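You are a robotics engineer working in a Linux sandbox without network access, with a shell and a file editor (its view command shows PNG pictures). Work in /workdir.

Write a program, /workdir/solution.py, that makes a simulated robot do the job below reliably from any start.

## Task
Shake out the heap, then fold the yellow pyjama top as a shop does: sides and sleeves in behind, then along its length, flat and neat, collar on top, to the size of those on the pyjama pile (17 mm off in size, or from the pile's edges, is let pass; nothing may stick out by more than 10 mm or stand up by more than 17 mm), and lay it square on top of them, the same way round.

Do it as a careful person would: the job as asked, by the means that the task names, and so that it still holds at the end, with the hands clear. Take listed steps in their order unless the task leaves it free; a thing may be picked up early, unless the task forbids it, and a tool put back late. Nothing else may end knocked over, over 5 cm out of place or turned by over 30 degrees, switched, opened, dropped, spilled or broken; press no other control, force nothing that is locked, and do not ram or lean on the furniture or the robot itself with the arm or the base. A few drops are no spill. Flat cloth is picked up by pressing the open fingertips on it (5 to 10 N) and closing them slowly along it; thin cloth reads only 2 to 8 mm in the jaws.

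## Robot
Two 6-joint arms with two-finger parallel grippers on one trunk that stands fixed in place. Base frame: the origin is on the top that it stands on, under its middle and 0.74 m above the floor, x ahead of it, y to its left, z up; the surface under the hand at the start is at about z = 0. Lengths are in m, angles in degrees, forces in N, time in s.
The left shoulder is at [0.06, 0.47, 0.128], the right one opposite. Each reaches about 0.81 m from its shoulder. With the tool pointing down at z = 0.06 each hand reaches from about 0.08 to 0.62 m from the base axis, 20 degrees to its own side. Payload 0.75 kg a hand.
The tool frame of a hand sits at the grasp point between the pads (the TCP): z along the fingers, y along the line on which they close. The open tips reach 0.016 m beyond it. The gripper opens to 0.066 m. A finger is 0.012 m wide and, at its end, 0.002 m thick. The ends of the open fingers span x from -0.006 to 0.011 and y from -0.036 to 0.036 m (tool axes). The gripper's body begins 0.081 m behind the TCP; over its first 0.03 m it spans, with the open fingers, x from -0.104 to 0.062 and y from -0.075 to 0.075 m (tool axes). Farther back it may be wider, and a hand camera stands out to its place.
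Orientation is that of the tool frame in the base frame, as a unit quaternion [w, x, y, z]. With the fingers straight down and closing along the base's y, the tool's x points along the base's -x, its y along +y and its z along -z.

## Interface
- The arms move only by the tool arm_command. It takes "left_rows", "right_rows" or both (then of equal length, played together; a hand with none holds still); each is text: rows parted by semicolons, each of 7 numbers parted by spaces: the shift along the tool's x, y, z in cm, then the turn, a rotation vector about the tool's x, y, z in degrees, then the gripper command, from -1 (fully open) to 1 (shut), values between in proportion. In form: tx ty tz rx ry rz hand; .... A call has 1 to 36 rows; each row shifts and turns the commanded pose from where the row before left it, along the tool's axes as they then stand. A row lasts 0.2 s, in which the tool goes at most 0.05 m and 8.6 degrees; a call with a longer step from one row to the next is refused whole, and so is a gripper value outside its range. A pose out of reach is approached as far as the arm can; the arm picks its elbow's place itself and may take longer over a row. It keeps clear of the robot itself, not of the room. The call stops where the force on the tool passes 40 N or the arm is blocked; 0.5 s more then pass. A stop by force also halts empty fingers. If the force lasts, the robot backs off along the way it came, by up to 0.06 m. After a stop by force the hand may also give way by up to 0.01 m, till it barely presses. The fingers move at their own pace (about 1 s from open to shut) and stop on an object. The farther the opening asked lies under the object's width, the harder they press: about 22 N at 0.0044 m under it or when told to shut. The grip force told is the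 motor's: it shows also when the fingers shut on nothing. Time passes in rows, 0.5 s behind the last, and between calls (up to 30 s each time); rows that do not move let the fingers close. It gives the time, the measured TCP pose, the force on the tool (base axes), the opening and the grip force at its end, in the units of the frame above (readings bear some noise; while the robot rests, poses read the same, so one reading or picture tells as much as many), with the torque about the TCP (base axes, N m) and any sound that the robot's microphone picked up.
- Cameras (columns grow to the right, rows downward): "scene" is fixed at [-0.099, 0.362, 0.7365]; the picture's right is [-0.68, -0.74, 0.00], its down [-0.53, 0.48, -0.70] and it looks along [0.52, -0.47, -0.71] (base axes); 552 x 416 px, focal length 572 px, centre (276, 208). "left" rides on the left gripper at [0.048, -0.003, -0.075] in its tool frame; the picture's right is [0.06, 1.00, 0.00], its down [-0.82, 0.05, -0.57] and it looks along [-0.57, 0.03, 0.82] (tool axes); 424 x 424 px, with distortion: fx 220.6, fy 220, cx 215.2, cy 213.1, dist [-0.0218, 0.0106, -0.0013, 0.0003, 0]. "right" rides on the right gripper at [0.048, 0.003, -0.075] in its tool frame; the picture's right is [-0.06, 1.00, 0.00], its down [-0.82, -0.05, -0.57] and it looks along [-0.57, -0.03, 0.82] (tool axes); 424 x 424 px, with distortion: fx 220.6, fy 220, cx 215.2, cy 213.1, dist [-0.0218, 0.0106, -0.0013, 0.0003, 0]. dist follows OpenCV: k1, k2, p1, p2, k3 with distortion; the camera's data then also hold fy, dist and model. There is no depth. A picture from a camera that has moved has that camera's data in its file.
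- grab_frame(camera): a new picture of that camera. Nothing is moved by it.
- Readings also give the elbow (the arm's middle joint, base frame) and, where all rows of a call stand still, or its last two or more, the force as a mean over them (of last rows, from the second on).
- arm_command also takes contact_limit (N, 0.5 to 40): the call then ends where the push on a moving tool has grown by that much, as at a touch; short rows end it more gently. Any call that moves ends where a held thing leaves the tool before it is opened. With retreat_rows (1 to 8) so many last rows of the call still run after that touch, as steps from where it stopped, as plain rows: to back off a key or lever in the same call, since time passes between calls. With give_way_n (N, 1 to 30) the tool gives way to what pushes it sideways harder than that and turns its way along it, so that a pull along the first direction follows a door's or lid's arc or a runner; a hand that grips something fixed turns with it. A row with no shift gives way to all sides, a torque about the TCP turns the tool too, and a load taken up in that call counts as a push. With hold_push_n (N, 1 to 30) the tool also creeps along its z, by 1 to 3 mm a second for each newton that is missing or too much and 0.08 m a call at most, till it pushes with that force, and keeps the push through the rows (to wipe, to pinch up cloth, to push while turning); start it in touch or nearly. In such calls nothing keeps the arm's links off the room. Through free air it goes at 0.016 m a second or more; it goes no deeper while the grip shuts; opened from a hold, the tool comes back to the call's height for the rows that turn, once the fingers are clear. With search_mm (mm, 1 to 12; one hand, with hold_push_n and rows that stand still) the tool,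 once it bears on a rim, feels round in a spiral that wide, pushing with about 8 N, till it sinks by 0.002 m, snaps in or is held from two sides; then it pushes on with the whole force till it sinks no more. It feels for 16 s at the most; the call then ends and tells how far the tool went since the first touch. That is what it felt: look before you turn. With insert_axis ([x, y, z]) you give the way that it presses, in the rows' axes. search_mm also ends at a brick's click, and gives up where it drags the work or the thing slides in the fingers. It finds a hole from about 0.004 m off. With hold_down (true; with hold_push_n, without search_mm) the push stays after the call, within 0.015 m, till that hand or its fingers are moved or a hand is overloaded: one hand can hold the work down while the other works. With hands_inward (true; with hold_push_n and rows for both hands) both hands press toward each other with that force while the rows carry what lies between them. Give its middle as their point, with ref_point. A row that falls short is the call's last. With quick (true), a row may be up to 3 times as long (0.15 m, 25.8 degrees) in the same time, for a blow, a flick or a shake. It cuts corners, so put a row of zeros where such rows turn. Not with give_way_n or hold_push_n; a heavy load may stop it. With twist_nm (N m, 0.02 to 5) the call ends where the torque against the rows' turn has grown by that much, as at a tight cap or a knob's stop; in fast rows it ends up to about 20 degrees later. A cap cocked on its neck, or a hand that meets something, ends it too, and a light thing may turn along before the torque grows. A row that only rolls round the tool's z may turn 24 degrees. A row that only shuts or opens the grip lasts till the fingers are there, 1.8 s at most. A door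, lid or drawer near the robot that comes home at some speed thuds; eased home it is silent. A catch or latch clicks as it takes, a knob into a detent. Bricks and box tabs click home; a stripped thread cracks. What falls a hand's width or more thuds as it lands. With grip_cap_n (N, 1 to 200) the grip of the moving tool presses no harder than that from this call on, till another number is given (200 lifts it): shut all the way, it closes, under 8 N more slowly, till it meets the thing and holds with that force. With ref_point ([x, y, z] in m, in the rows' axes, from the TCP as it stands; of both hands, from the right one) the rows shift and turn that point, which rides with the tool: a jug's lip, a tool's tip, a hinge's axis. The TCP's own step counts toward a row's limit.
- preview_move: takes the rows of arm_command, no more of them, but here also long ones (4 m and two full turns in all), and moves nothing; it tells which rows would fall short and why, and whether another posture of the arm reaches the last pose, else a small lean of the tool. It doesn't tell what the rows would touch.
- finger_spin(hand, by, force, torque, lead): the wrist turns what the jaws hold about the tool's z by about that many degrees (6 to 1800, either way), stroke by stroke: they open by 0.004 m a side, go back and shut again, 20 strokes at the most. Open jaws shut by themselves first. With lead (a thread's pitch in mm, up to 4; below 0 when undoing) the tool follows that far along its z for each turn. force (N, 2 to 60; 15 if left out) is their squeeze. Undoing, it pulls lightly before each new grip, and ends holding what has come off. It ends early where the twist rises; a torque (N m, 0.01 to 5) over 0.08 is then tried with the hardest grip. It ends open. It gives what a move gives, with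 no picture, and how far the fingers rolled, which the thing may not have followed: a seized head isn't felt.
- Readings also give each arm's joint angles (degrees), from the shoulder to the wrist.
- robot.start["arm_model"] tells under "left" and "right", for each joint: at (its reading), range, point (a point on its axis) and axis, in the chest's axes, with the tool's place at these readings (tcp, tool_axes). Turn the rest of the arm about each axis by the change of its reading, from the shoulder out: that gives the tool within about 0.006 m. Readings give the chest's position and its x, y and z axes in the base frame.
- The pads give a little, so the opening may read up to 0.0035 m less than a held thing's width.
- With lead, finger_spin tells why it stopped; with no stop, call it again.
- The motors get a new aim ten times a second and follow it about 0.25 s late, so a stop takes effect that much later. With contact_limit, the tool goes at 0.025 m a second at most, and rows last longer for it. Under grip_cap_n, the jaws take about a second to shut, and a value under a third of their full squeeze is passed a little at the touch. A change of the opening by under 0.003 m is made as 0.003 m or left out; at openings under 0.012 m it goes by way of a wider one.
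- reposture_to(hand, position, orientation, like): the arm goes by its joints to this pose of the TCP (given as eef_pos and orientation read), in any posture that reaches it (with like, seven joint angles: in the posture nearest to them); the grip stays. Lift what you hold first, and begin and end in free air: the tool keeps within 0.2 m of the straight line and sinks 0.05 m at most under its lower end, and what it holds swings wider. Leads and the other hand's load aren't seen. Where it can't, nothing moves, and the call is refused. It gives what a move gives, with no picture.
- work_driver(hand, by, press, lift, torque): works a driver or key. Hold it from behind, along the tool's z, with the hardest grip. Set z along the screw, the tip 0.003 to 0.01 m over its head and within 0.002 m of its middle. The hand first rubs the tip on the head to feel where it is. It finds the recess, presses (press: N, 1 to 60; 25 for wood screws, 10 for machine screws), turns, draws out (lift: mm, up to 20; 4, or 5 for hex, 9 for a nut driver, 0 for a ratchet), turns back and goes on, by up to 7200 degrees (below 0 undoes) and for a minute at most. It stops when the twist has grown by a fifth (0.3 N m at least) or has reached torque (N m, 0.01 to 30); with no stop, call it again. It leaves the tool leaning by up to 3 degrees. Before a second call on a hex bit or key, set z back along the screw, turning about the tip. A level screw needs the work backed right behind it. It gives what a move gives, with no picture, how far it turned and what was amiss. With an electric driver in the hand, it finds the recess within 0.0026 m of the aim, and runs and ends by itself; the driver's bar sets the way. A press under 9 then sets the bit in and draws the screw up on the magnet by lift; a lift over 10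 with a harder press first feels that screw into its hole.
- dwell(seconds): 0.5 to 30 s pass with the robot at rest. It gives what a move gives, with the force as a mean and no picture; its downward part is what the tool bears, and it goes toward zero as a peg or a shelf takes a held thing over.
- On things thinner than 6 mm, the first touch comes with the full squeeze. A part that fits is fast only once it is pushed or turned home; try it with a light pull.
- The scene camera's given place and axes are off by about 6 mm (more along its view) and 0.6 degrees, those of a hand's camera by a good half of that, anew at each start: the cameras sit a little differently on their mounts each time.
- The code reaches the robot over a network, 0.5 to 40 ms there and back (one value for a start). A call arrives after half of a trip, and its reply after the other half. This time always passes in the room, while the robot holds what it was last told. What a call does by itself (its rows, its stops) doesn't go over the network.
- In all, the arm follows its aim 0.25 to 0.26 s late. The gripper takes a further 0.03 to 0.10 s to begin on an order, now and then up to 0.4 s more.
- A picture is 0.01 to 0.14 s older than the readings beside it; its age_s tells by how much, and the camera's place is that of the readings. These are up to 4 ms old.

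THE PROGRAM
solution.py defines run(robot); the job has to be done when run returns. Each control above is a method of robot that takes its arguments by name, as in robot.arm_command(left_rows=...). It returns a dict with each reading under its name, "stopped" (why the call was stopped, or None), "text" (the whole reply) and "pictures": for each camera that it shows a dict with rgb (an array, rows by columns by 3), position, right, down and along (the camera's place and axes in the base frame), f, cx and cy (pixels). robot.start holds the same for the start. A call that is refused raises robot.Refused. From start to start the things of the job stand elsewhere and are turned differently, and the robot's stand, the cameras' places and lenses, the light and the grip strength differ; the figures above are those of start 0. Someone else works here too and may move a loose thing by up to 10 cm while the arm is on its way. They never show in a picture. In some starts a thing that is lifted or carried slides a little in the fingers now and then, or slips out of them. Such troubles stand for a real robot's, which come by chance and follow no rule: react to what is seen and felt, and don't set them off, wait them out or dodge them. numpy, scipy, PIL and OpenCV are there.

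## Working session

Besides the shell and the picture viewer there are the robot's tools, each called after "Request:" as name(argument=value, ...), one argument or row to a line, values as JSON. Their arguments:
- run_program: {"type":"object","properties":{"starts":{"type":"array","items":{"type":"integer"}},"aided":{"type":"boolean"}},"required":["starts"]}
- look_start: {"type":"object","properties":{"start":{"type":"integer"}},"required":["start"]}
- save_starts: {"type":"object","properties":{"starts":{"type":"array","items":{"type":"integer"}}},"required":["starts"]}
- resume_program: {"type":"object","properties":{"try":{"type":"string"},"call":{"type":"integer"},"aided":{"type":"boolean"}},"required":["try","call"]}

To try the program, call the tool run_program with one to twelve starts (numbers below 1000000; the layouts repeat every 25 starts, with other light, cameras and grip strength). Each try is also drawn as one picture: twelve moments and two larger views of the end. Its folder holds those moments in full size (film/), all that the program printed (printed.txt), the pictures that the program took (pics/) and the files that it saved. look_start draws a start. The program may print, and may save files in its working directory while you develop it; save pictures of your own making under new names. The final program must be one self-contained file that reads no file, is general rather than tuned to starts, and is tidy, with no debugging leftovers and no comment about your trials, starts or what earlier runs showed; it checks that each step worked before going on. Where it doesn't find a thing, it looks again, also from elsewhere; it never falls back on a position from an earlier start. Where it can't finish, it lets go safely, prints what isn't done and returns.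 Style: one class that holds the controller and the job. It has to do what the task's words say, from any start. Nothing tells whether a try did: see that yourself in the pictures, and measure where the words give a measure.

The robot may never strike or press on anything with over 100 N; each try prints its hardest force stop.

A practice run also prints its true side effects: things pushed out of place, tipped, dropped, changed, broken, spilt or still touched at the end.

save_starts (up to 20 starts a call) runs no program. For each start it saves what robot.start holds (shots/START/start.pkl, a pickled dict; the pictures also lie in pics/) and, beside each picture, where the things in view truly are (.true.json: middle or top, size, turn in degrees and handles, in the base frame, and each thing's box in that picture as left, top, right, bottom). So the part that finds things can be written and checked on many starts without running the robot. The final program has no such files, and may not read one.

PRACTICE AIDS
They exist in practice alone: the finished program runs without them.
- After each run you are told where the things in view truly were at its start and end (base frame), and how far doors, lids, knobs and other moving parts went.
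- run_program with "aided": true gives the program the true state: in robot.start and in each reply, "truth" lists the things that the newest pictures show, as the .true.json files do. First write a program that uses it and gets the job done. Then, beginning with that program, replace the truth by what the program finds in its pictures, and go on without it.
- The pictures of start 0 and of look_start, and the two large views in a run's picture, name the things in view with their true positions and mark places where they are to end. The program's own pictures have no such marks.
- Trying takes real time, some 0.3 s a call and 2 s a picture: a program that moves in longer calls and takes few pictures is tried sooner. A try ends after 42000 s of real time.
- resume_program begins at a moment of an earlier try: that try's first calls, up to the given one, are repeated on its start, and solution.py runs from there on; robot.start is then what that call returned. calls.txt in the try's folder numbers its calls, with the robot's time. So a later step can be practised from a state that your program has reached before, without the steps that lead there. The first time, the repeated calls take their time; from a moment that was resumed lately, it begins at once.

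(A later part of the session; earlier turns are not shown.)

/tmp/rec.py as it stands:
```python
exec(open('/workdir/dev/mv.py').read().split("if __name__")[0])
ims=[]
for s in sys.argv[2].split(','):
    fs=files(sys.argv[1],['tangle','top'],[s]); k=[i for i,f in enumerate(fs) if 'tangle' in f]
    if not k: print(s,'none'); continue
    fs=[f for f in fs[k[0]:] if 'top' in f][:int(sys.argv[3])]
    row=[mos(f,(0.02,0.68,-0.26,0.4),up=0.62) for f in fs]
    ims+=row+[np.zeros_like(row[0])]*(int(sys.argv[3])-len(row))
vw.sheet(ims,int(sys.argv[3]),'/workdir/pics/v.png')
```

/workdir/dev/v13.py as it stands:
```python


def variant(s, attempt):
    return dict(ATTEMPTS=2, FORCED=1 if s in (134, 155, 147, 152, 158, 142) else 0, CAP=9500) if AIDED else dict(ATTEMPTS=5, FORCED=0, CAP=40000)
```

```bash
cd /workdir/dev; cat core_head.py
```

```text
"""Shakes out a crumpled pyjama top, folds it as a shop does and lays it on the pile."""
import collections
import contextlib
import itertools
import math

import cv2
import numpy as np
from scipy.ndimage import map_coordinates
from scipy.optimize import least_squares
from scipy.spatial.transform import Rotation

cv2.setNumThreads(1)

HANDS = ("left", "right")
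SIDE, OTHER = {"left": 1.0, "right": -1.0}, {"left": "right", "right": "left"}
UP = np.array([0.0, 0.0, 1.0])

# The arms: link lengths, the kink of the upper arm, joint ranges.
SHOULDER = {"left": np.array([0.06, 0.47, 0.128]), "right": np.array([0.06, -0.47, 0.128])}
UPPER_ARM, FOREARM, WRIST, KINK = 0.3059, 0.30, 0.20, 11.31
JOINT_LOW = np.array([-175.0, -104.0, 2.0, -175.0, 8.0, -175.0])
JOINT_HIGH = np.array([175.0, 70.0, 178.0, 175.0, 126.0, 175.0])
JOINT_SIGN = {"left": np.array([-1, 1, 1, -1, 1, -1]), "right": np.ones(6)}
TIP, FULL_OPENING, PRESS, MOST_ROLL = 0.016, 0.066, 7.0, 164.0
# Boxes (x, y and z ranges in tool axes) that enclose fingers, rail, camera mount and wrist.
GRIPPER = np.array([[(-0.012, 0.012), (-0.04, 0.04), (-0.08, 0.0)],
                    [(-0.035, 0.062), (-0.075, 0.075), (-0.112, -0.078)],
                    [(-0.125, 0.03), (-0.035, 0.035), (-0.17, -0.08)],
                    [(-0.04, 0.04), (-0.04, 0.04), (-0.24, -0.11)]])
GRIPPER_POINTS = np.vstack([np.stack(np.meshgrid(*(np.linspace(*r, n) for r, n in zip(box, (4, 4, 3)))), -1).reshape(-1, 3)
                            for box in GRIPPER])

CAMERA_AT, CAMERA_AXES = np.array([0.048, 0.0, -0.075]), np.array([(0, -0.82, -0.57), (1, 0, 0), (0, -0.57, 0.82)])

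# The workplace: walls ahead and on the left, the camera mast at the origin.
WALL_X, WALL_Y, ELBOW_LIMIT, MAST_RADIUS, FOOT_RADIUS = 0.735, 0.60, 0.515, 0.06, 0.115
PILE_TOP, RIM = 0.042, 0.012  # The rounded rim of a folded top does not show in its top's colour.

# The top, laid flat: the width of its body, its least length, and the least reach of an uncurled sleeve from its middle.
BODY_WIDTH, FLAT_LENGTH, SLEEVE_REACH = 0.325, 0.42, 0.224
MOON_AREA = 0.0015  # So much white shows only where the front lies up; of a top at full length, less tells it.
CUFF_REACH, CUFF_LENGTH, HEM_INSET = 0.23, 0.317, 0.02
# Folds bulge beyond their line and spread when turned over, and the front is shorter once it lies on top of the other layers.
BULGE, HEM_ALLOWANCE, SIDE_ALLOWANCE, FOLD_ALLOWANCE = 0.008, 0.015, 0.0205, 0.014
EXTRA_LENGTH, SHORTENING = 0.026, 0.041

# Ways to pinch: how far within the edge the inner fingertip presses, the opening, the tilt,
# and whether the outer finger sweeps the cloth to the inner one.
Pinch = collections.namedtuple("Pinch", "depth opening tilt sweep")
CUFF_PINCH, EDGE_PINCH, CORNER_PINCH = Pinch(0.019, 0.038, 0, False), Pinch(0.026, 0.04, 4, True), Pinch(0.04, 0.064, 22, True)
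LOOSE_PINCH, TOP_LAYER_PINCH = Pinch(0.032, 0.046, 6, True), Pinch(0.05, 0.04, 0, True)
UNTWIST, TAUT, LANDING, BRUSH, LAY_LEVEL = 0.75, 0.008, 0.008, 0.04, 0.02
ATTEMPTS, ROUNDS, PATIENCE, EVEN = 5, 30, 3600.0, 0.04
LEAST, MOST = -0.012, 0.016  # How far the top's outline may differ from the pile's.
DRAW_RISE, DRAW_SLACK, DRAW_GAIN = 0.02, 0.012, 1.7
PATS = ((0.035, (0.058, -0.058)), (-0.03, (0.07, -0.024)), (-0.03, (0.024, -0.07)))

# The plan view of the table: rows run along x, columns along y.
CELL, PLAN_CORNER, PLAN_SHAPE = 0.002, np.array([-0.04, -0.60]), (388, 600)


def vec(*values):
    return np.array(values, float)


def unit(v):
    return np.asarray(v, float) / (np.linalg.norm(v) + 1e-12)


def heading_of(v):
    return math.degrees(math.atan2(v[1], v[0]))


def along(heading):
    return vec(math.cos(math.radians(heading)), math.sin(math.radians(heading)), 0.0)


def wrapped(degrees):
    return (degrees + 180.0) % 360.0 - 180.0


def turn(axis, degrees):
    return cv2.Rodrigues(unit(axis) * math.radians(degrees))[0]


def rotvec(R):
    return Rotation.from_matrix(R).as_rotvec()


def tool_axes(yaw, lean=0.0, toward=None):
    """Fingers down, closing across `yaw`, then leant so that they point toward a heading."""
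    down = turn(UP, yaw) @ np.diag([-1.0, 1.0, -1.0])
    return turn(along((yaw if toward is None else toward) - 90.0), lean) @ down


def outward(hand, p):
    """Heading from the hand's shoulder to a point."""
    return heading_of(np.asarray(p)[:2] - SHOULDER[hand][:2])


def forward_kinematics(hand, q):
    """TCP, tool axes, and a point and the direction of every joint's axis."""
    ahead, across = along(q[0]), along(q[0] + 90.0)
    upper, fore = math.radians(q[1] + KINK), math.radians(q[1] + q[2])
    elbow = SHOULDER[hand] + UPPER_ARM * (math.sin(upper) * ahead + math.cos(upper) * UP)
    forearm = math.sin(fore) * ahead + math.cos(fore) * UP
    wrist = elbow + FOREARM * forearm
    rolled = tool_axes(q[0], 180.0 - q[1] - q[2]) @ turn(UP, q[3])
    R = rolled @ turn((0, 1, 0), q[4]) @ turn(UP, q[5])
    points = np.array([SHOULDER[hand], SHOULDER[hand], elbow, wrist, wrist, wrist])
    return wrist + WRIST * R[:, 2], R, points, np.array([UP, across, across, forearm, rolled[:, 1], R[:, 2]])


def inverse_kinematics(hand, p, R):
    """Joint angles for a pose; where the arm is too short, those of the stretched arm."""
    w = p - WRIST * R[:, 2] - SHOULDER[hand]
    d = np.clip(np.linalg.norm(w), 0.05, UPPER_ARM + FOREARM - 1e-6)
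    upper = math.degrees(math.atan2(math.hypot(w[0], w[1]), w[2])
                         - math.acos((UPPER_ARM ** 2 + d * d - FOREARM ** 2) / (2 * UPPER_ARM * d)))
    bend = 180.0 - math.degrees(math.acos((UPPER_ARM ** 2 + FOREARM ** 2 - d * d) / (2 * UPPER_ARM * FOREARM)))
    M = tool_axes(heading_of(w), 180.0 - upper - bend).T @ R
    wrist = np.degrees([math.atan2(M[1, 2], M[0, 2]), math.acos(np.clip(M[2, 2], -1, 1)), math.atan2(M[2, 1], -M[2, 0])])
    return vec(heading_of(w), upper - KINK, bend + KINK, *wrist)


def elbow_y(hand, q):
    return SHOULDER[hand][1] + UPPER_ARM * math.sin(math.radians(q[1] + KINK)) * math.sin(math.radians(q[0]))


def off_the_wall(hand, q):
    """Joint angles with the upper arm brought forward until the elbow clears the wall."""
    while elbow_y(hand, q) > ELBOW_LIMIT and q[1] < -KINK:
        q = q + (0, 1, -1, 0, 0, 0)
    return q


def feasible(hand, p, R, margin=1.0):
    """Whether the arm reaches the pose with room at its joints, clear of walls, mast and table."""
    q = inverse_kinematics(hand, p, R)
    if q[2] < KINK + 12 + 8 * margin or abs(q[3]) > 120:
        return False
    if np.any(q < JOINT_LOW + 4 + 3 * margin) or np.any(q > JOINT_HIGH - 4 - 3 * margin):
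        return False
    if elbow_y(hand, q) > ELBOW_LIMIT - 0.008 * margin:
        return False
    body = GRIPPER_POINTS @ R.T + p
    low = body[body[:, 2] < 0.16]
    return (body[:, 0].max() < WALL_X - 0.015 and body[:, 1].max() < WALL_Y - 0.02 and body[48:, 2].min() > 0.012
            and np.all(np.hypot(low[:, 0], low[:, 1]) > np.interp(low[:, 2], (0.03, 0.085, 0.1), (MAST_RADIUS, 0.048, 0.025)))
            and np.all(np.linalg.norm(low[:, :2] - SHOULDER[hand][:2], axis=1) > FOOT_RADIUS))


def leant_into_reach(hand, p, R, margin=1.0, roll=None):
    """The orientation nearest to R, leaning along the arm, in which the hand reaches p; the wrist goes on from `roll`."""
    axis = along(outward(hand, p) - 90.0)
    for lean in sorted(range(-60, 101, 2), key=abs):
        leant = turn(axis, lean) @ R
        wanted = inverse_kinematics(hand, p, leant)[5]
        wanted = wanted if roll is None else roll + wrapped(wanted - roll)
        leant = leant @ turn(UP, np.clip(wanted, -MOST_ROLL, MOST_ROLL) - wanted)
        if feasible(hand, p, leant, margin):
            return leant
    raise RuntimeError(f"the {hand} hand cannot reach {np.round(p, 2)}")


def clearance(pose_a, pose_b):
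    """Distance between two grippers."""
    nearest = np.inf
    for (p, R), (q, S) in ((pose_a, pose_b), (pose_b, pose_a)):
        local = ((GRIPPER_POINTS @ R.T + p - q) @ S)[:, None]
        outside = np.maximum(0.0, np.maximum(GRIPPER[:, :, 0] - local, local - GRIPPER[:, :, 1]))
        nearest = min(nearest, np.linalg.norm(outside, axis=2).min())
    return nearest


def between(pose_a, pose_b, share):
    return (pose_a[0] + share * (pose_b[0] - pose_a[0]),
            pose_a[1] @ cv2.Rodrigues(share * rotvec(pose_a[1].T @ pose_b[1]))[0])


def rows_between(pose_a, pose_b, pace, degrees):
    return max(1, math.ceil(np.linalg.norm(pose_b[0] - pose_a[0]) / pace),
               math.ceil(np.degrees(np.linalg.norm(rotvec(pose_a[1].T @ pose_b[1]))) / degrees))


def astray(place, aim):
    """Whether a hand is farther from its aim than the friction of its joints explains."""
    return np.linalg.norm((place - aim) / (0.04, 0.04, 0.08)) > 1


def reaching(hand, tips, R, roll=None):
    """The TCP pose that puts the fingertips at a point, leaning from R no more than the arm needs."""
    for _ in range(2):
        R = leant_into_reach(hand, tips - TIP * R[:, 2], R, roll=roll)
    return tips - TIP * R[:, 2], R


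def pinch_axes(spots, depth=0.0, tilt=0.0, goals=None):
    """For each hand's (spot, direction of closing), the least leaning axes that keep the hands apart.

    The hands can go on by `depth` that way, and tilt so that the rear fingertip is the lower.
    With goals, (place, turn about the vertical), the wrists keep room to get there.
    """
    choices = []
    for hand, (place, closing) in spots.items():
        options = []
        for quarter, skew, lean in itertools.product((-90, 90), (0, -10, 10, -20, 20, -35, 35), range(-50, 51, 5)):
            heading = heading_of(closing) + skew
            R = turn(along(heading - 90), tilt) @ tool_axes(heading + quarter, lean)
            p = place - TIP * R[:, 2]
            if all(feasible(hand, p + shift, R) for shift in (0.0, depth * along(heading), 0.05 * UP)):
                roll, crowded = inverse_kinematics(hand, p, R)[5], False
                if goals:
                    (goal, twist), other = goals[hand], goals[OTHER[hand]][0]
                    roll = max(abs(roll), abs(roll - twist + outward(hand, goal) - outward(hand, p)))
                    crowded = np.linalg.norm(other - goal) < 0.2 and along(heading + quarter + twist) @ (other - goal) > 0
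                options.append((abs(lean) + 1.3 * abs(skew) + 0.2 * abs(roll) + 2 * max(0, abs(roll) - 155) + 60 * crowded, p, R))
        choices.append(options)
    for choice in sorted(itertools.product(*choices), key=lambda choice: sum(option[0] for option in choice))[:4000]:
        if len(choice) == 1 or clearance(choice[0][1:], choice[1][1:]) > 0.03:
            return {hand: option[2] for hand, option in zip(spots, choice)}
    raise RuntimeError("the cloth lies where the hands cannot pinch it")


def upright(R):
    """The axes with the fingers straight down that close in the same direction as R."""
    return tool_axes(heading_of(R[:, 1]) - 90.0)


def turn_to(direction, heading):
    """The least turn about the vertical that lays a direction along a heading, either way round."""
    return turn(UP, wrapped(2 * (heading - heading_of(direction))) / 2)


def looking_at(hand, p, target, tilt=6.0, roll=0.0):
    """Tool axes that point the fingers from p at a target, rolled about them and tilted back."""
    z = unit(target - p)
    x = -along(outward(hand, p))
    x = unit(x - z * (x @ z))
    return np.stack([x, np.cross(z, x), z], 1) @ turn(UP, roll) @ turn((0, 1, 0), tilt)


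def view_pose(hand, p, target):
    """A pose at or near p from which the hand's camera has a target in its free view; failing that, a place ahead of the target."""
    refuge = vec(0.16, 0.34 * SIDE[hand], 0.3)
    for ahead in np.arange(0.0, 0.4, 0.03):
        for place in np.linspace(p + ahead * along(0), refuge, 2 + int(np.linalg.norm(refuge - p) / 0.01)):
            R = looking_at(hand, place, target + ahead * along(0))
            if feasible(hand, place, R):
                return place, R
    raise RuntimeError(f"the {hand} hand cannot look at {np.round(target, 2)}")


def overhead_pose(hand, eye, points):
    """A pose with the hand's camera at the eye, or as near as the arm reaches, and most of the points clear of the fingers."""
    for _ in range(30):
        options, heading = [], outward(hand, eye)
        for roll, lean in itertools.product(range(-150, 151, 30), range(-20, 41, 10)):
            R = tool_axes(heading + roll, lean, heading)
            right, down, ahead = ((points - eye) @ R @ CAMERA_AXES).T
            free = (np.maximum(abs(right), abs(down)) < 0.88 * ahead) & ((down < -0.34 * ahead) | (abs(right) < 0.18 * ahead))
            if feasible(hand, eye - R @ CAMERA_AT, R):
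                options.append((0.001 * abs(roll) - free.mean(), eye - R @ CAMERA_AT, R))
        if options:
            return min(options, key=lambda option: option[0])[1:]
        eye = eye + 0.01 * unit(vec(0.3, 0.3 * SIDE[hand], 0.22) - eye)
    raise RuntimeError(f"the {hand} hand cannot look down from {np.round(eye, 2)}")


def bearing_views(hand, skip, count=13):
    """Poses that look at the table from places, tilts and rolls which differ widely."""
    poses = []
    for k in itertools.count(500 * skip):
        ahead, aside, high, tilt, roll = (0.5 + k * np.sqrt([2, 3, 5, 7, 11])) % 1
        target = vec(0.3, 0.04, 0.03) if hand == "left" or len(poses) % 2 else vec(0.38, -0.3, 0.0)
        p = vec(0.18 + 0.36 * ahead, SIDE[hand] * (0.42 * aside - 0.05), 0.2 + 0.22 * high)
        R = looking_at(hand, p, target, 25 * tilt - 3, 160 * roll - 80)
        if R[2, 2] < -0.6 and feasible(hand, p, R, 2):
            poses.append((roll, (p, R)))
        if len(poses) == count:
            return [pose for _, pose in sorted(poses, key=lambda item: item[0])]
```

```bash
cd /workdir/dev; cat core_cam.py core_see.py
```

```text
def camera_axes(picture):
    u, _, v = np.linalg.svd(np.stack([picture["right"], picture["down"], picture["along"]], 1))
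    return u @ v


def lens(picture):
    K = np.array([[picture["f"], 0, picture["cx"]], [0, picture.get("fy", picture["f"]), picture["cy"]], [0, 0, 1]], float)
    return K, np.asarray(picture.get("dist", np.zeros(5)), float)


def sight_rays(picture, pixels):
    """Unit directions, in the camera's axes, of pixels."""
    flat = cv2.undistortPoints(np.asarray(pixels, float).reshape(-1, 1, 2), *lens(picture)).reshape(-1, 2)
    rays = np.c_[flat, np.ones(len(flat))]
    return rays / np.linalg.norm(rays, axis=1, keepdims=True)


def finger_mask(picture):
    """The pixels that the open fingers hide in a hand camera's picture."""
    mask = np.zeros(picture["rgb"].shape[:2], np.uint8)
    if "dist" in picture:
        cv2.fillPoly(mask, [np.array([(160, 150), (0, 188), (0, 424), (80, 424), (165, 195)]),
                            np.array([(278, 150), (424, 188), (424, 424), (345, 424), (275, 195)])], 1)
    return mask


def features(picture):
    """Sight rays and descriptors of the picture's distinct spots, the black robot left out."""
    rgb = picture["rgb"]
    value = cv2.GaussianBlur(rgb.max(2), (0, 0), 2)
    hidden = cv2.dilate((value < 0.42 * np.median(value)).astype(np.uint8), np.ones((7, 7), np.uint8)) | finger_mask(picture)
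    spots, described = cv2.SIFT_create(700, contrastThreshold=0.012).detectAndCompute(
        cv2.cvtColor(rgb, cv2.COLOR_RGB2GRAY), 255 * (1 - hidden))
    if len(spots) < 2:
        return np.zeros((0, 3)), np.zeros((0, 128), np.float32)
    return sight_rays(picture, [s.pt for s in spots]), np.sqrt(described / (described.sum(1, keepdims=True) + 1e-9))


def corrected_camera(picture, errors):
    """Place and axes of a camera, given the errors of its mount and of its arm's joint readings."""
    position, axes = np.asarray(picture["position"], float), picture["axes"]
    mount_turn = cv2.Rodrigues(errors[6:9])[0]
    if picture["camera"] == "scene":
        return position + errors[9:], mount_turn @ axes
    p, R = forward_kinematics(picture["camera"], picture["joints"])[:2]
    q, S = forward_kinematics(picture["camera"], picture["joints"] + np.degrees(errors[:6]))[:2]
    return q + S @ (R.T @ (position - p) + errors[9:]), S @ mount_turn @ R.T @ axes


def calibrate(pictures):
    """Errors of joints and mounts that make the sight rays to matching spots meet; and the rays that do, per camera."""
    found = [features(picture) for picture in pictures]
    matcher, pairs = cv2.BFMatcher(), []
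    for i, (rays_i, described_i) in enumerate(found):
        for j, (rays_j, described_j) in enumerate(found[:i]):
            if min(len(rays_i), len(rays_j)) < 2 or np.linalg.norm(pictures[i]["position"] - pictures[j]["position"]) < 0.02:
                continue
            good = [m for m, second in matcher.knnMatch(described_i, described_j, k=2) if m.distance < 0.78 * second.distance]
            if len(good) >= 6:
                pairs += [(i, j, *rays_i[m.queryIdx], *rays_j[m.trainIdx]) for m in good]
    if not pairs:
        raise RuntimeError("the cameras show nothing to take their bearings from")
    pairs = np.array(pairs)
    first, second = pairs[:, 0].astype(int), pairs[:, 1].astype(int)
    cameras = HANDS + ("scene",)
    owner = np.array([cameras.index(picture["camera"]) for picture in pictures])
    arm_spread = [0.02, 0.01, 0.01] + [0.06] * 3 + [0.005] * 3 + [0.003] * 3
    spread = np.array(arm_spread * 2 + [1e-6] * 6 + [0.008] * 3 + [0.006] * 3)

    def misses(x):
        placed = [corrected_camera(picture, x.reshape(3, 12)[k]) for picture, k in zip(pictures, owner)]
        positions, axes = np.array([c[0] for c in placed]), np.array([c[1] for c in placed])
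        a = np.einsum("nij,nj->ni", axes[first], pairs[:, 2:5])
        b = np.einsum("nij,nj->ni", axes[second], pairs[:, 5:8])
        base = positions[first] - positions[second]
        normal_a, normal_b = np.cross(base, a), np.cross(base, b)
        return (a * normal_b).sum(1) / np.sqrt((normal_a ** 2).sum(1) + (normal_b ** 2).sum(1) + 1e-12)

    x = np.zeros(len(spread))
    for scale in [0.06] * 3 + [0.03] * 3 + [0.012] * 3 + [0.006] * 3 + [0.003] * 5:
        miss = misses(x)
        weight = 0.3 / scale ** 2 / (1 + (miss / scale) ** 2) ** 2
        slopes = np.stack([(misses(x + 1e-6 * step) - miss) / 1e-6 for step in np.eye(len(x))], 1)
        x -= np.linalg.solve(slopes.T @ (slopes * weight[:, None]) + np.diag(spread ** -2.0),
                             slopes.T @ (weight * miss) + x / spread ** 2)
    meet = np.abs(misses(x)) < 0.004
    support = {camera: int(np.sum(meet & ((owner[first] == k) | (owner[second] == k)))) for k, camera in enumerate(cameras)}
    return dict(zip(cameras, x.reshape(3, 12))), support


def cells_to_table(cells):
    """Table coordinates of OpenCV points (column, row) of the plan view."""
    return PLAN_CORNER + CELL * np.asarray(cells, float).reshape(-1, 2)[:, ::-1]


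def project(picture, points):
    """Pixels of points and their distance ahead of the camera."""
    local = (np.asarray(points, np.float32) - picture["place"].astype(np.float32)) @ picture["view"].astype(np.float32)
    depth = np.maximum(local[..., 2], 1e-3)
    x, y = np.clip(local[..., 0] / depth, -1.6, 1.6), np.clip(local[..., 1] / depth, -1.6, 1.6)
    K, (k1, k2, p1, p2, k3) = lens(picture)
    r2 = x * x + y * y
    radial = 1 + r2 * (k1 + r2 * (k2 + r2 * k3))
    u = K[0, 0] * (x * radial + 2 * p1 * x * y + p2 * (r2 + 2 * x * x)) + K[0, 2]
    v = K[1, 1] * (y * radial + p1 * (r2 + 2 * y * y) + 2 * p2 * x * y) + K[1, 2]
    return np.stack([u, v], -1).astype(np.float32), depth


def plan_points(height, step=1):
    rows, columns = np.mgrid[:PLAN_SHAPE[0]:step, :PLAN_SHAPE[1]:step]
    return np.stack([PLAN_CORNER[0] + CELL * rows, PLAN_CORNER[1] + CELL * columns, np.full(rows.shape, height)], -1).astype(np.float32)


def colour_layers(picture):
    """Per pixel, from 0 to 255: yellow cloth, the pile's top, white print, and not hidden by the robot.

    Colours are judged against the wood of the table in the same picture.
    """
    def chroma(blur):
        smooth = cv2.GaussianBlur(picture["rgb"].astype(np.float32), (0, 0), blur)
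        log = np.log(smooth + 3)
        return np.stack([log[..., 0] - log[..., 1], log[..., 1] - log[..., 2], smooth.max(2)], -1)

    fine, coarse, fingers = chroma(0.7), chroma(1.6), finger_mask(picture)
    on_table = cv2.remap(coarse * (1 - fingers)[..., None], project(picture, plan_points(0.0, 3))[0], None, cv2.INTER_NEAREST)
    warm = on_table[(on_table[..., 0] > 0.08) & (on_table[..., 1] > 0.2) & (on_table[..., 2] > 35)]
    if len(warm) < 50:
        return np.zeros(fingers.shape + (4,), np.uint8)
    tint = warm[:, 1] - warm[:, 0]
    wood = np.median(warm[tint < np.percentile(tint, 15) + 0.16], 0)
    red, yellow = fine[..., 0] - wood[0], fine[..., 1] - wood[1]
    neutral = (np.abs(coarse[..., 0] - wood[0] + 0.25) < 0.22) & (np.abs(coarse[..., 1] - wood[1] + 0.42) < 0.25)
    robot = (neutral & (coarse[..., 2] < 0.55 * wood[2])) | (coarse[..., 2] < 0.2 * wood[2])
    hidden = cv2.dilate(cv2.morphologyEx(robot.astype(np.uint8), cv2.MORPH_OPEN, square(5)) | fingers,
                        square(7))
    cloth = np.clip((yellow - red - 0.05) / 0.26, 0, 1) * (red > -0.3) * (yellow > 0)
    pile = np.clip((-red - 0.2) / 0.35, 0, 1) * np.clip((yellow + 0.8) / 0.2, 0, 1)
    white = (yellow < -0.25) & (red > -0.42) & (fine[..., 2] > 0.85 * wood[2])
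    return (255 * np.stack([cloth, pile, white, 1 - hidden], -1)).round().astype(np.uint8)


def plan_views(pictures, height):
    """Each picture's colour layers laid on a level plane, and how much each cell of it counts."""
    points = plan_points(height)
    for picture in pictures:
        pixels, depth = project(picture, points)
        flat = cv2.remap(picture["layers"], pixels, None, cv2.INTER_LINEAR) / np.float32(255)
        steep = (picture["place"][2] - height) / np.linalg.norm(points - picture["place"].astype(np.float32), axis=2)
        yield flat[..., :3], (flat[..., 3] > 0.99) * np.clip(steep - 0.35, 0, 1) ** 2 / depth ** 2 * picture.get("trust", 1)


def plan(pictures, height):
    """The blended plan view: layers for cloth, pile and print, and where anything was seen."""
    blend = total = 0
    for layers, weight in plan_views(pictures, height):
        blend, total = blend + layers * weight[..., None], total + weight
    return blend / (total[..., None] + 1e-9), total > 0


def square(size):
    return np.ones((size, size), np.uint8)


def area(mask):
    return float(mask.sum()) * CELL ** 2


def centre_of(patch):
    return vec(*cells_to_table(cv2.findNonZero(patch)).mean(0), 0.0)


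def largest_patch(mask):
    """The largest connected part of a mask, with its holes filled."""
    mask = cv2.morphologyEx(mask.astype(np.uint8), cv2.MORPH_OPEN, square(3))
    contours = cv2.findContours(mask, cv2.RETR_EXTERNAL, cv2.CHAIN_APPROX_NONE)[0]
    patch = np.zeros(mask.shape, np.uint8)
    if contours:
        cv2.drawContours(patch, [max(contours, key=cv2.contourArea)], -1, 1, cv2.FILLED)
    return patch


def outline(patch):
    """Points on the table round a patch."""
    contours = cv2.findContours(patch, cv2.RETR_EXTERNAL, cv2.CHAIN_APPROX_NONE)[0]
    if not contours:
        raise RuntimeError("the cloth is not to be seen")
    return cells_to_table(max(contours, key=len))


def cloth_in(pictures, height):
    """The yellow top in plan: its patch, the white print on it, and whether all of its edge is in view."""
    layers, seen = plan(pictures, height)
    yellow = largest_patch(layers[..., 0] > 0.5)
    hull = cv2.fillConvexPoly(np.zeros_like(yellow), cv2.convexHull(cv2.findNonZero(yellow)), 1) if yellow.any() else yellow
    white = cv2.morphologyEx((layers[..., 2] > 0.5).astype(np.uint8), cv2.MORPH_OPEN, square(3)) & hull
    patch = largest_patch(cv2.morphologyEx(yellow | white, cv2.MORPH_CLOSE, square(3)))
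    return {"patch": patch, "white": white, "height": height,
            "whole": area(patch) > 0.01 and area(cv2.dilate(patch, square(5)) & (1 - patch) & ~seen) < 0.0002}


def bared(cloth, pictures):
    """How much of the place where the cloth was seen shows none in newer pictures."""
    layers, seen = plan(pictures, cloth["height"])
    inside = cv2.erode(cloth["patch"], square(13)) & (1 - cv2.dilate(cloth["white"], square(21)))
    return area(cv2.morphologyEx(inside & seen & (np.maximum(layers[..., 0], layers[..., 2]) < 0.2), cv2.MORPH_OPEN, square(9)))


def footprint(pictures, height=0.006):
    """The part of the table that a heap covers from all sides."""
    return largest_patch(sum(weight * ((np.maximum(layers[..., 0], layers[..., 2]) < 0.3) - 0.12)
                             for layers, weight in plan_views(pictures, height)) < 0)


def distance_field(patch):
    """A function that tells how far points lie outside a patch (below zero: inside)."""
    field = cv2.distanceTransform(1 - patch, cv2.DIST_L2, 5) - cv2.distanceTransform(patch, cv2.DIST_L2, 5)
    field = CELL * (field - 0.5 * np.sign(field))
    return lambda points: map_coordinates(field, ((np.asarray(points)[:, :2] - PLAN_CORNER) / CELL).T, order=1, mode="nearest")


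def tip_of(patch, point, radius=0.035):
    """The direction in which the cloth spreads from a point of its outline."""
    near = cells_to_table(cv2.findNonZero(patch)) - point[:2]
    return unit(vec(*near[np.linalg.norm(near, axis=1) < radius].mean(0), 0.0))


def far_ends(patch):
    """The two points of a patch that lie farthest apart."""
    hull = [vec(*point, 0) for point in cv2.convexHull(outline(patch).astype(np.float32)).reshape(-1, 2)]
    return max(itertools.combinations(hull, 2), key=lambda two: np.linalg.norm(two[0] - two[1]))


def extreme(patch, heading):
    """The point of a patch that lies farthest toward a heading."""
    edge = outline(patch)
    return vec(*edge[np.argmax(edge @ along(heading)[:2])], 0)


def corners_toward(patch, heading):
    """The two corners of a patch's end toward a heading, far enough apart for both hands."""
    for skew in (45, 58, 68):
        corners = extreme(patch, heading - skew), extreme(patch, heading + skew)
        if np.linalg.norm(corners[0] - corners[1]) > 0.14:
            return corners
    return far_ends(patch)


def spot(end, length, aside, height=0.0):
    """A point given by its distance from a square end, along the cloth and to the left of that."""
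    return end["middle"] + length * along(end["heading"]) + aside * along(end["heading"] + 90) + height * UP


def seen_from(end, points):
    """Distances of table points from a square end, along the cloth and to the left of that."""
    return (np.asarray(points)[..., :2] - end["middle"][:2]) @ np.stack([along(end["heading"]), along(end["heading"] + 90)], 1)[:2]


def square_end(patch, width, depth, near=None):
    """The end of a patch that is most like the end of a strip of this width, with straight sides `depth` long.

    Gives its middle, the heading into the cloth, its width, the share of its edges that lie as they should,
    the length of the patch and its outline as seen from there.
    """
    distance = distance_field(patch)
    across, down = np.linspace(-0.45, 0.45, 31), np.linspace(0.012, depth, 20)

    def misses(x):
        end = {"middle": vec(x[0], x[1], 0), "heading": 1000 * x[2]}
        return distance(np.vstack([spot(end, 0.0, x[3] * across[:, None])] + [spot(end, down[:, None], side * x[3] / 2) for side in (-1, 1)]))

    edge = outline(patch)
    centre = centre_of(patch)[:2]
    corners = cv2.approxPolyDP(cv2.convexHull(edge.astype(np.float32)), 0.004, True).reshape(-1, 2)
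    guesses = []
    for a, b in itertools.permutations(corners.astype(float), 2):
        heading = heading_of(b - a) + 90
        if 0.6 * width < np.linalg.norm(b - a) < 1.25 * width and along(heading)[:2] @ (centre - a) > 0:
            if near is None or abs(wrapped(heading - near)) < 35:
                guesses.append(vec(*(a + b) / 2, heading / 1000, np.linalg.norm(b - a)))
    fits = []
    for x in sorted(guesses, key=lambda x: np.minimum(np.abs(misses(x)), 0.03).sum())[:6]:
        for scale in (0.01, 0.003):
            x = least_squares(misses, x, loss="cauchy", f_scale=scale, x_scale=0.01, diff_step=1e-3, max_nfev=25).x
        fit = np.mean(1 / (1 + (misses(x) / 0.007) ** 4))
        fits.append((fit - 2 * abs(x[3] - width), {"middle": vec(x[0], x[1], 0), "heading": wrapped(1000 * x[2]), "width": x[3], "fit": fit}))
    if not fits:
        return None
    end = max(fits, key=lambda item: item[0])[1]
    local = seen_from(end, edge)
    return dict(end, length=local[np.abs(local[:, 1]) < 0.085, 0].max() + CELL / 2, local=local)


def breadth(local, side, length):
    """How far an outline, as seen from a square end, reaches to one side at a distance from that end."""
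    apart = np.abs(local[:, 0] - length)
    return (side * local[apart < apart.min() + 0.004, 1]).max()


def cross_section(local, length):
    """The middle and the width of an outline at a distance from a square end."""
    left, right = breadth(local, 1, length), breadth(local, -1, length)
    return (left - right) / 2, left + right


def sleeve_fold(local, side, width):
    """Where to take a cuff of an outline and where to lay it, along and aside, so that the folded sides come a width apart.

    The second side makes up for what the first one is off.
    """
    length = local[side * local[:, 1] > (side * local[:, 1]).max() - 0.004, 0].mean() - 0.012
    reach, first = breadth(local, side, length), np.mean([breadth(local, 1, at) for at in (0.18, 0.27, 0.35)])
    line = width / 2 - BULGE + (side < 0) * np.clip(width / 2 - first, -0.008, 0.008)
    return (length, reach), (np.clip(length + 0.037, CUFF_LENGTH - 0.012, CUFF_LENGTH + 0.015),
                             2 * line - CUFF_REACH - np.clip((reach - CUFF_REACH) / 2, -0.01, 0.01))


def collar_tips(local):
    """By hand, the ends of the collar in an outline."""
    chest = local[np.abs(local[:, 0] - local[:, 0].max() + 0.06) < 0.02, 1]
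    middle, tips = (chest.max() + chest.min()) / 2, {}
    for hand in HANDS:
        aside = SIDE[hand] * (local[:, 1] - middle)
        tips[hand] = local[np.argmax(local[:, 0] - 10 * (aside - 0.058) ** 2 - (aside < 0.045))]
    return tips


def pile_in(pictures):
    """The pile's top: its middle, the heading of its collar, its size and its outline; None if it does not show."""
    layers = plan(pictures, PILE_TOP - 0.002)[0]
    patch = largest_patch(layers[..., 1] > 0.5)
    moon = patch & (layers[..., 2] > 0.5)
    end = square_end(patch, 0.18, 0.17, heading_of(centre_of(patch) - centre_of(moon))) if moon.any() else None
    return end and dict(end, middle=spot(end, end["length"] / 2, 0), length=end["length"] + RIM, width=end["width"] + RIM,
                        outline=outline(patch))


def overhangs(pile, local):
    """How far an outline, as seen from the pile, reaches beyond its edges: [[collar, fold], [left, right]]."""
    return np.stack([local.max(0), -local.min(0)], 1) - vec(pile["length"], pile["width"])[:, None] / 2


def fault_of(pile, local):
    """What is amiss with the outline of the top on the pile, if anything."""
    beyond = overhangs(pile, local)
    if beyond.sum(1).min() < LEAST or beyond.sum(1).max() > MOST:
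        return "the top has not come to the pile's size"
    if beyond.min() < LEAST or beyond.max() > MOST:
        return "the top has not come to lie square on the pile"
    edges = [[breadth(local[:, ::-1], -1, aside) - pile["length"] / 2 for aside in np.linspace(-0.07, 0.07, 15)]]
    edges += [[breadth(local, side, length) - pile["width"] / 2 for length in np.linspace(-0.09, 0.06, 15)] for side in (1, -1)]
    if np.min(edges) < -0.03 or np.max(np.max(edges, 1) - np.median(edges, 1)) > 0.011:
        return "an edge of the top is not straight"
    return None
```

```bash
cd /workdir/dev; cat core_plan.py; cat devrun.py
```

```text
def hand_for(end, side):
    """The hand that is nearer to a side of cloth which lies along the table."""
    return "left" if side * along(end["heading"] + 90)[1] > 0 else "right"


def ready_to_fold(top):
    return (not top["face_up"] and not top["curled"] and top["fit"] > 0.93 and top["length"] > FLAT_LENGTH
            and abs(top["heading"]) > 171 and top["middle"][0] < 0.58)


def straight(end, width, short):
    """Whether folded cloth has even sides about a width apart, up to `short` of its far end."""
    sides = np.array([[breadth(end["local"], side, length) for length in np.arange(0.02, end["length"] - short, 0.01)] for side in (1, -1)])
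    return np.ptp(sides, axis=1).max() < EVEN and abs(sides.max(1).sum() - width) < EVEN + 0.002


def arch(start, goal, rise):
    """Points on the way over which an edge is folded, with a rest at the goal."""
    return [start + (goal - start) * (1 - math.cos(a)) / 2 + rise * math.sin(a) * UP for a in np.radians([36, 72, 108, 144, 180, 180])]


def near(pile, goal):
    ahead, aside = seen_from(goal, pile["middle"])
    return abs(aside) < 0.022 and math.hypot(ahead, aside) < 0.04 and abs(wrapped(pile["heading"] - goal["heading"])) < 15


def slid(pile, way, share=1.0):
    """The pile after a share of a way: (distance to its left, its turn)."""
    distance, twist = share * way[0], share * way[1]
    chord = distance * np.sinc(twist / 360) * along(pile["heading"] + 90 + twist / 2)
    return dict(pile, middle=pile["middle"] + chord, heading=pile["heading"] + twist)


def way_to(pile, goal):
    """The way that comes nearest to bringing the pile to a goal pose."""
    def misses(way):
        there = slid(pile, way)
        return np.append((there["middle"] - goal["middle"])[:2], 0.0015 * wrapped(there["heading"] - goal["heading"]))

    distance, twist = least_squares(misses, (seen_from(pile, goal["middle"])[1], 0.0), x_scale=(0.01, 5)).x
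    return distance, np.clip(twist, -300 * abs(distance), 300 * abs(distance))


def pushing_point(way):
    """Where, along the pile's side, a push makes it take a way."""
    return 0.014 * math.radians(way[1]) / way[0]


def pushing(hand, pile, way, first, last, leans):
    """Fingertip poses that steer the pile between two shares of a way, or None if the hand cannot follow."""
    side = -math.copysign(1, way[0])
    stages = [(slid(pile, way, first), 0.036)] + [(slid(pile, way, share), -0.006) for share in np.linspace(first, last, 6)]
    for nearer, lean, yaw in itertools.product((0.0, 0.025), leans, (90, -90)):
        point = np.clip(pushing_point(way), -0.065, 0.045) - nearer
        poses = [(spot(stage, max(point, -0.065), side * (pile["width"] / 2 + gap), 0.012),
                  tool_axes(stage["heading"] + yaw, lean, stage["heading"] - 90 * side)) for stage, gap in stages]
        if all(feasible(hand, p - TIP * R[:, 2], R) for p, R in poses):
            if np.ptp([inverse_kinematics(hand, p - TIP * R[:, 2], R)[5] for p, R in poses]) < 180:
                return poses
    return None


def pushes(pile, way, tiers=3):
    """The hands and their poses that slide the pile, in one push or two; None if they cannot.

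    Fingers that lean well back touch the lowest top alone, so that the others ride on it.
    """
    for leans, share in itertools.product(((30, 35, 25, 40, 45, 50), (20, 15, 10), (5, 0))[:tiers], (0.0, 0.4, 0.6, 0.25)):
        rest = pushing("right", pile, way, share, 1.0, leans)
        first = rest and share and pushing("left", pile, way, 0.0, share, (30, 40, 50, 58))
        if rest and (first or not share):
            return [(hand, poses) for hand, poses in (("left", first), ("right", rest)) if poses]
    return None


def possible_way(pile, goal):
    """The way that the hands can follow which is most like the best one toward a goal pose, with its pushes."""
    distance, twist = way_to(pile, goal)
    for share, more in itertools.product((1.0, 0.93, 0.75, 0.5), (0, -4, 4, -8, 8, -13, 13)):
        way = share * distance, share * (twist + more)
        planned = pushes(pile, way)
        if planned:
            return way, planned
    raise RuntimeError("the hands cannot get behind the pile")


def way_into_reach(pile, cloth):
    """The way on which to slide the pile so that both hands reach it, short of the cloth and with a way back."""
    options = []
    for way in itertools.product(np.arange(0.03, 0.36, 0.015), range(-60, 61, 5)):
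        there = slid(pile, way)
        room = np.hypot(*np.maximum(0, np.abs(seen_from(there, cloth)) - (pile["length"] / 2, pile["width"] / 2)).T).min()
        first, last = (spot(there, ahead, 0.075) - SHOULDER["left"] for ahead in (-0.13, 0.095))
        reach = max(np.hypot(*first[:2]) - 0.02, np.hypot(*last[:2]))
        cramped = max(0, 0.19 - np.hypot(*(spot(there, -0.115, -0.075) - SHOULDER["right"])[:2]))
        if room > 0.025 and first[0] > 0.0 and reach < 0.75 and there["middle"][1] < cloth[:, 1].min() and abs(pushing_point(way)) < 0.075:
            options.append((10 * max(0, reach - 0.66) + 10 * max(0, 0.08 - first[0]) + 10 * cramped + 0.5 * way[0]
                            + 0.0015 * abs(way[1]) / way[0], way))
    for _, way in sorted(options):
        if pushes(pile, way, 2) and pushes(slid(pile, way), way_to(slid(pile, way), pile), 2):
            return way
    raise RuntimeError("the pile cannot be brought within reach of both hands")



import inspect, os, pickle, time, traceback
TAGS = {"see_heap": "heap", "see_top": "top", "see_sides": "sides", "see_strip": "strip", "see_pack": "pack", "see_stack": "laid", "find_pile": "pile", "find_stack": "final", "see_tangle": "tangle"}
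STAGES = ("spread_heap", "shake_open", "lay_by_hem", "lay_across", "smooth_sleeve", "fold_point", "fold_length", "lay_on_pile", "slide", "put_down", "draw_out", "pat", "fetch")


def caller(names):
    return next((f.function for f in inspect.stack(0) if f.function in names), "?")


def brief(d):
    return {k: np.round(v, 3) if isinstance(v, (float, np.floating, np.ndarray)) else v for k, v in d.items() if k not in ("local", "outline", "patch", "white")} if isinstance(d, dict) else d


class Dev(Job):
    def __init__(self, robot):
        super().__init__(robot)
        self.log, self.t0, self.n, self.last_truth, self.calls = open("log.txt", "a"), time.time(), 0, None, 0
        self.piles, self.attempt = {}, 0
        np.set_printoptions(precision=4, suppress=True, linewidth=250, legacy="1.25")
        for name in ("square_end", "bared", "overhangs", "straight", "way_into_reach", "fault_of"):
            globals()[name] = self.logged(globals().setdefault("_" + name, globals()[name]), name)
        for name in ("see_top", "find_pile", "find_stack", "see_pack"):
            setattr(self, name, self.logged(getattr(self, name), name))
        globals()["print"] = lambda *a, **k: __import__("builtins").print(*a, **k) if k else (self.note("PRINT", *a), __import__("builtins").print(*a))

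    def logged(self, f, name):
        def g(*a, **k):
            out = f(*a, **k)
            self.note(name.upper(), brief(out))
            return out
        return g

    def note(self, *things):
        print(f"[{self.reply['time_s']:.1f} {time.time() - self.t0:.0f} #{self.calls}]", *things, file=self.log, flush=True)

    def see_truth(self, reply):
        for t in reply.get("truth") or []:
            if "yellow" in t["name"]: self.last_truth = t
            elif "folded" in t["name"]: self.piles[t["centre"][2] > 0.02] = (t["centre"], t["yaw"])

    def fold_and_stack(self):
        self.attempt += 1
        v = variant(self.s, self.attempt); globals().update(v); self.note("ATTEMPT", self.attempt, v)
        super().fold_and_stack()
        self.note("GOOD", self.attempt)
        if self.attempt <= FORCED and time.time() - self.t0 < CAP - 4500: raise RuntimeError("forced")

    def send(self, paths, **options):
        if time.time() - self.t0 > CAP: raise TimeoutError("cap")
        stopped = super().send(paths, **options)
        self.calls += 1
        self.see_truth(self.reply)
        self.note("  ", len(next(iter(paths.values()))), options or "", *(f"{h[0]} {self.tips(h).round(3)} e{(1000 * (self.reading(h)[0] - self.sent[h][0])).round()} F{self.reply[h + '_force']} g{self.gap(h)}" for h in paths), stopped or "")
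        if stopped: self.note("STOP", caller(STAGES), stopped)
        return stopped

    def press_and_close(self, hand, *a):
        super().press_and_close(hand, *a)
        self.note("PINCH", caller(STAGES), hand, self.gap(hand))

    def carry(self, *legs, **options):
        super().carry(*legs, **options)
        if caller(STAGES) in ("lay_on_pile", "shake_open", "draw_out", "fetch"): self.glance(caller(STAGES)[:5])

    def put_down(self):
        self.note("PUT DOWN", traceback.format_exc()); self.glance("mishap")
        super().put_down()

    def settle(self, hand):
        super().settle(hand); self.calls += 1

    def take(self, camera):
        reply = self.robot.grab_frame(camera=camera); self.calls += 1
        self.see_truth(reply)
        robot, self.robot = self.robot, type("R", (), {"grab_frame": staticmethod(lambda camera: reply)})
        picture = super().take(camera)
        self.robot = robot
        return picture

    def survey(self, *a):
        return self.keep(TAGS.get(caller(TAGS), "x"), super().survey(*a))

    def look_down(self, *a):
        return self.keep(TAGS.get(caller(TAGS), "x"), super().look_down(*a))

    def look_over_edges(self, *a):
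        return self.keep("laid", super().look_over_edges(*a))

    def keep(self, tag, pictures):
        self.n += 1
        pickle.dump(dict(pics=[{k: v for k, v in p.items() if k != "layers"} for p in pictures], truth=self.last_truth, piles=self.piles, errors=self.errors, pile=self.pile, home=self.home), open(f"k{self.n:03d}_{tag}.pkl", "wb"))
        self.note("KEEP", self.n, tag, {k: v for k, v in (self.last_truth or {}).items() if k not in ("name", "box")}, "PILES", self.piles)
        return pictures

    def glance(self, tag):
        self.keep("g_" + tag, [self.take(c) for c in ("scene",) + HANDS])


def run(robot):
    job = Dev(robot)
    global AIDED
    AIDED = "truth" in robot.start or "fk_" in os.getcwd()
    s = int(os.getcwd().split("start")[-1].split("_")[0]) if AIDED else 0
    job.s = s; globals().update(variant(s, 0))
    try:
        job.work(); print("done")
    except (RuntimeError, robot.Refused) as e:
        job.note(traceback.format_exc()); print("failed", e); job.give_up()
    except Exception as e:
        job.note(traceback.format_exc()); print("BUG", e)
    print(s, "real", round(time.time() - job.t0))
```

```bash
cd /workdir/dev; sed -i 's/grep -v "pretend/grep -v "Against the pile\\|pretend/' fk; cat fk; ./mk devrun.py v13.py; time SLIP=0.03 ./fk
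```

```text
#!/bin/bash
cd /workdir; python3 dev/fake2.py 0 1 2 3 4 5 6 7 8 9 10 11 12 > /tmp/a.txt 2>&1 & python3 dev/fake2.py 13 14 15 16 17 18 19 20 21 22 23 24 > /tmp/b.txt 2>&1; wait
cat /tmp/a.txt /tmp/b.txt | cut -c1-130 | uniq -w 25 | grep -v "Against the pile\|pretend\|^done\| real \|slipped or caught\.$" | paste -sd' ' | sed 's/releases [0-9]*/\n/g' | grep -n -v "^ *sim time [0-9]* $"
26:
real	2m38.806s
user	4m40.662s
sys	0m22.715s
```

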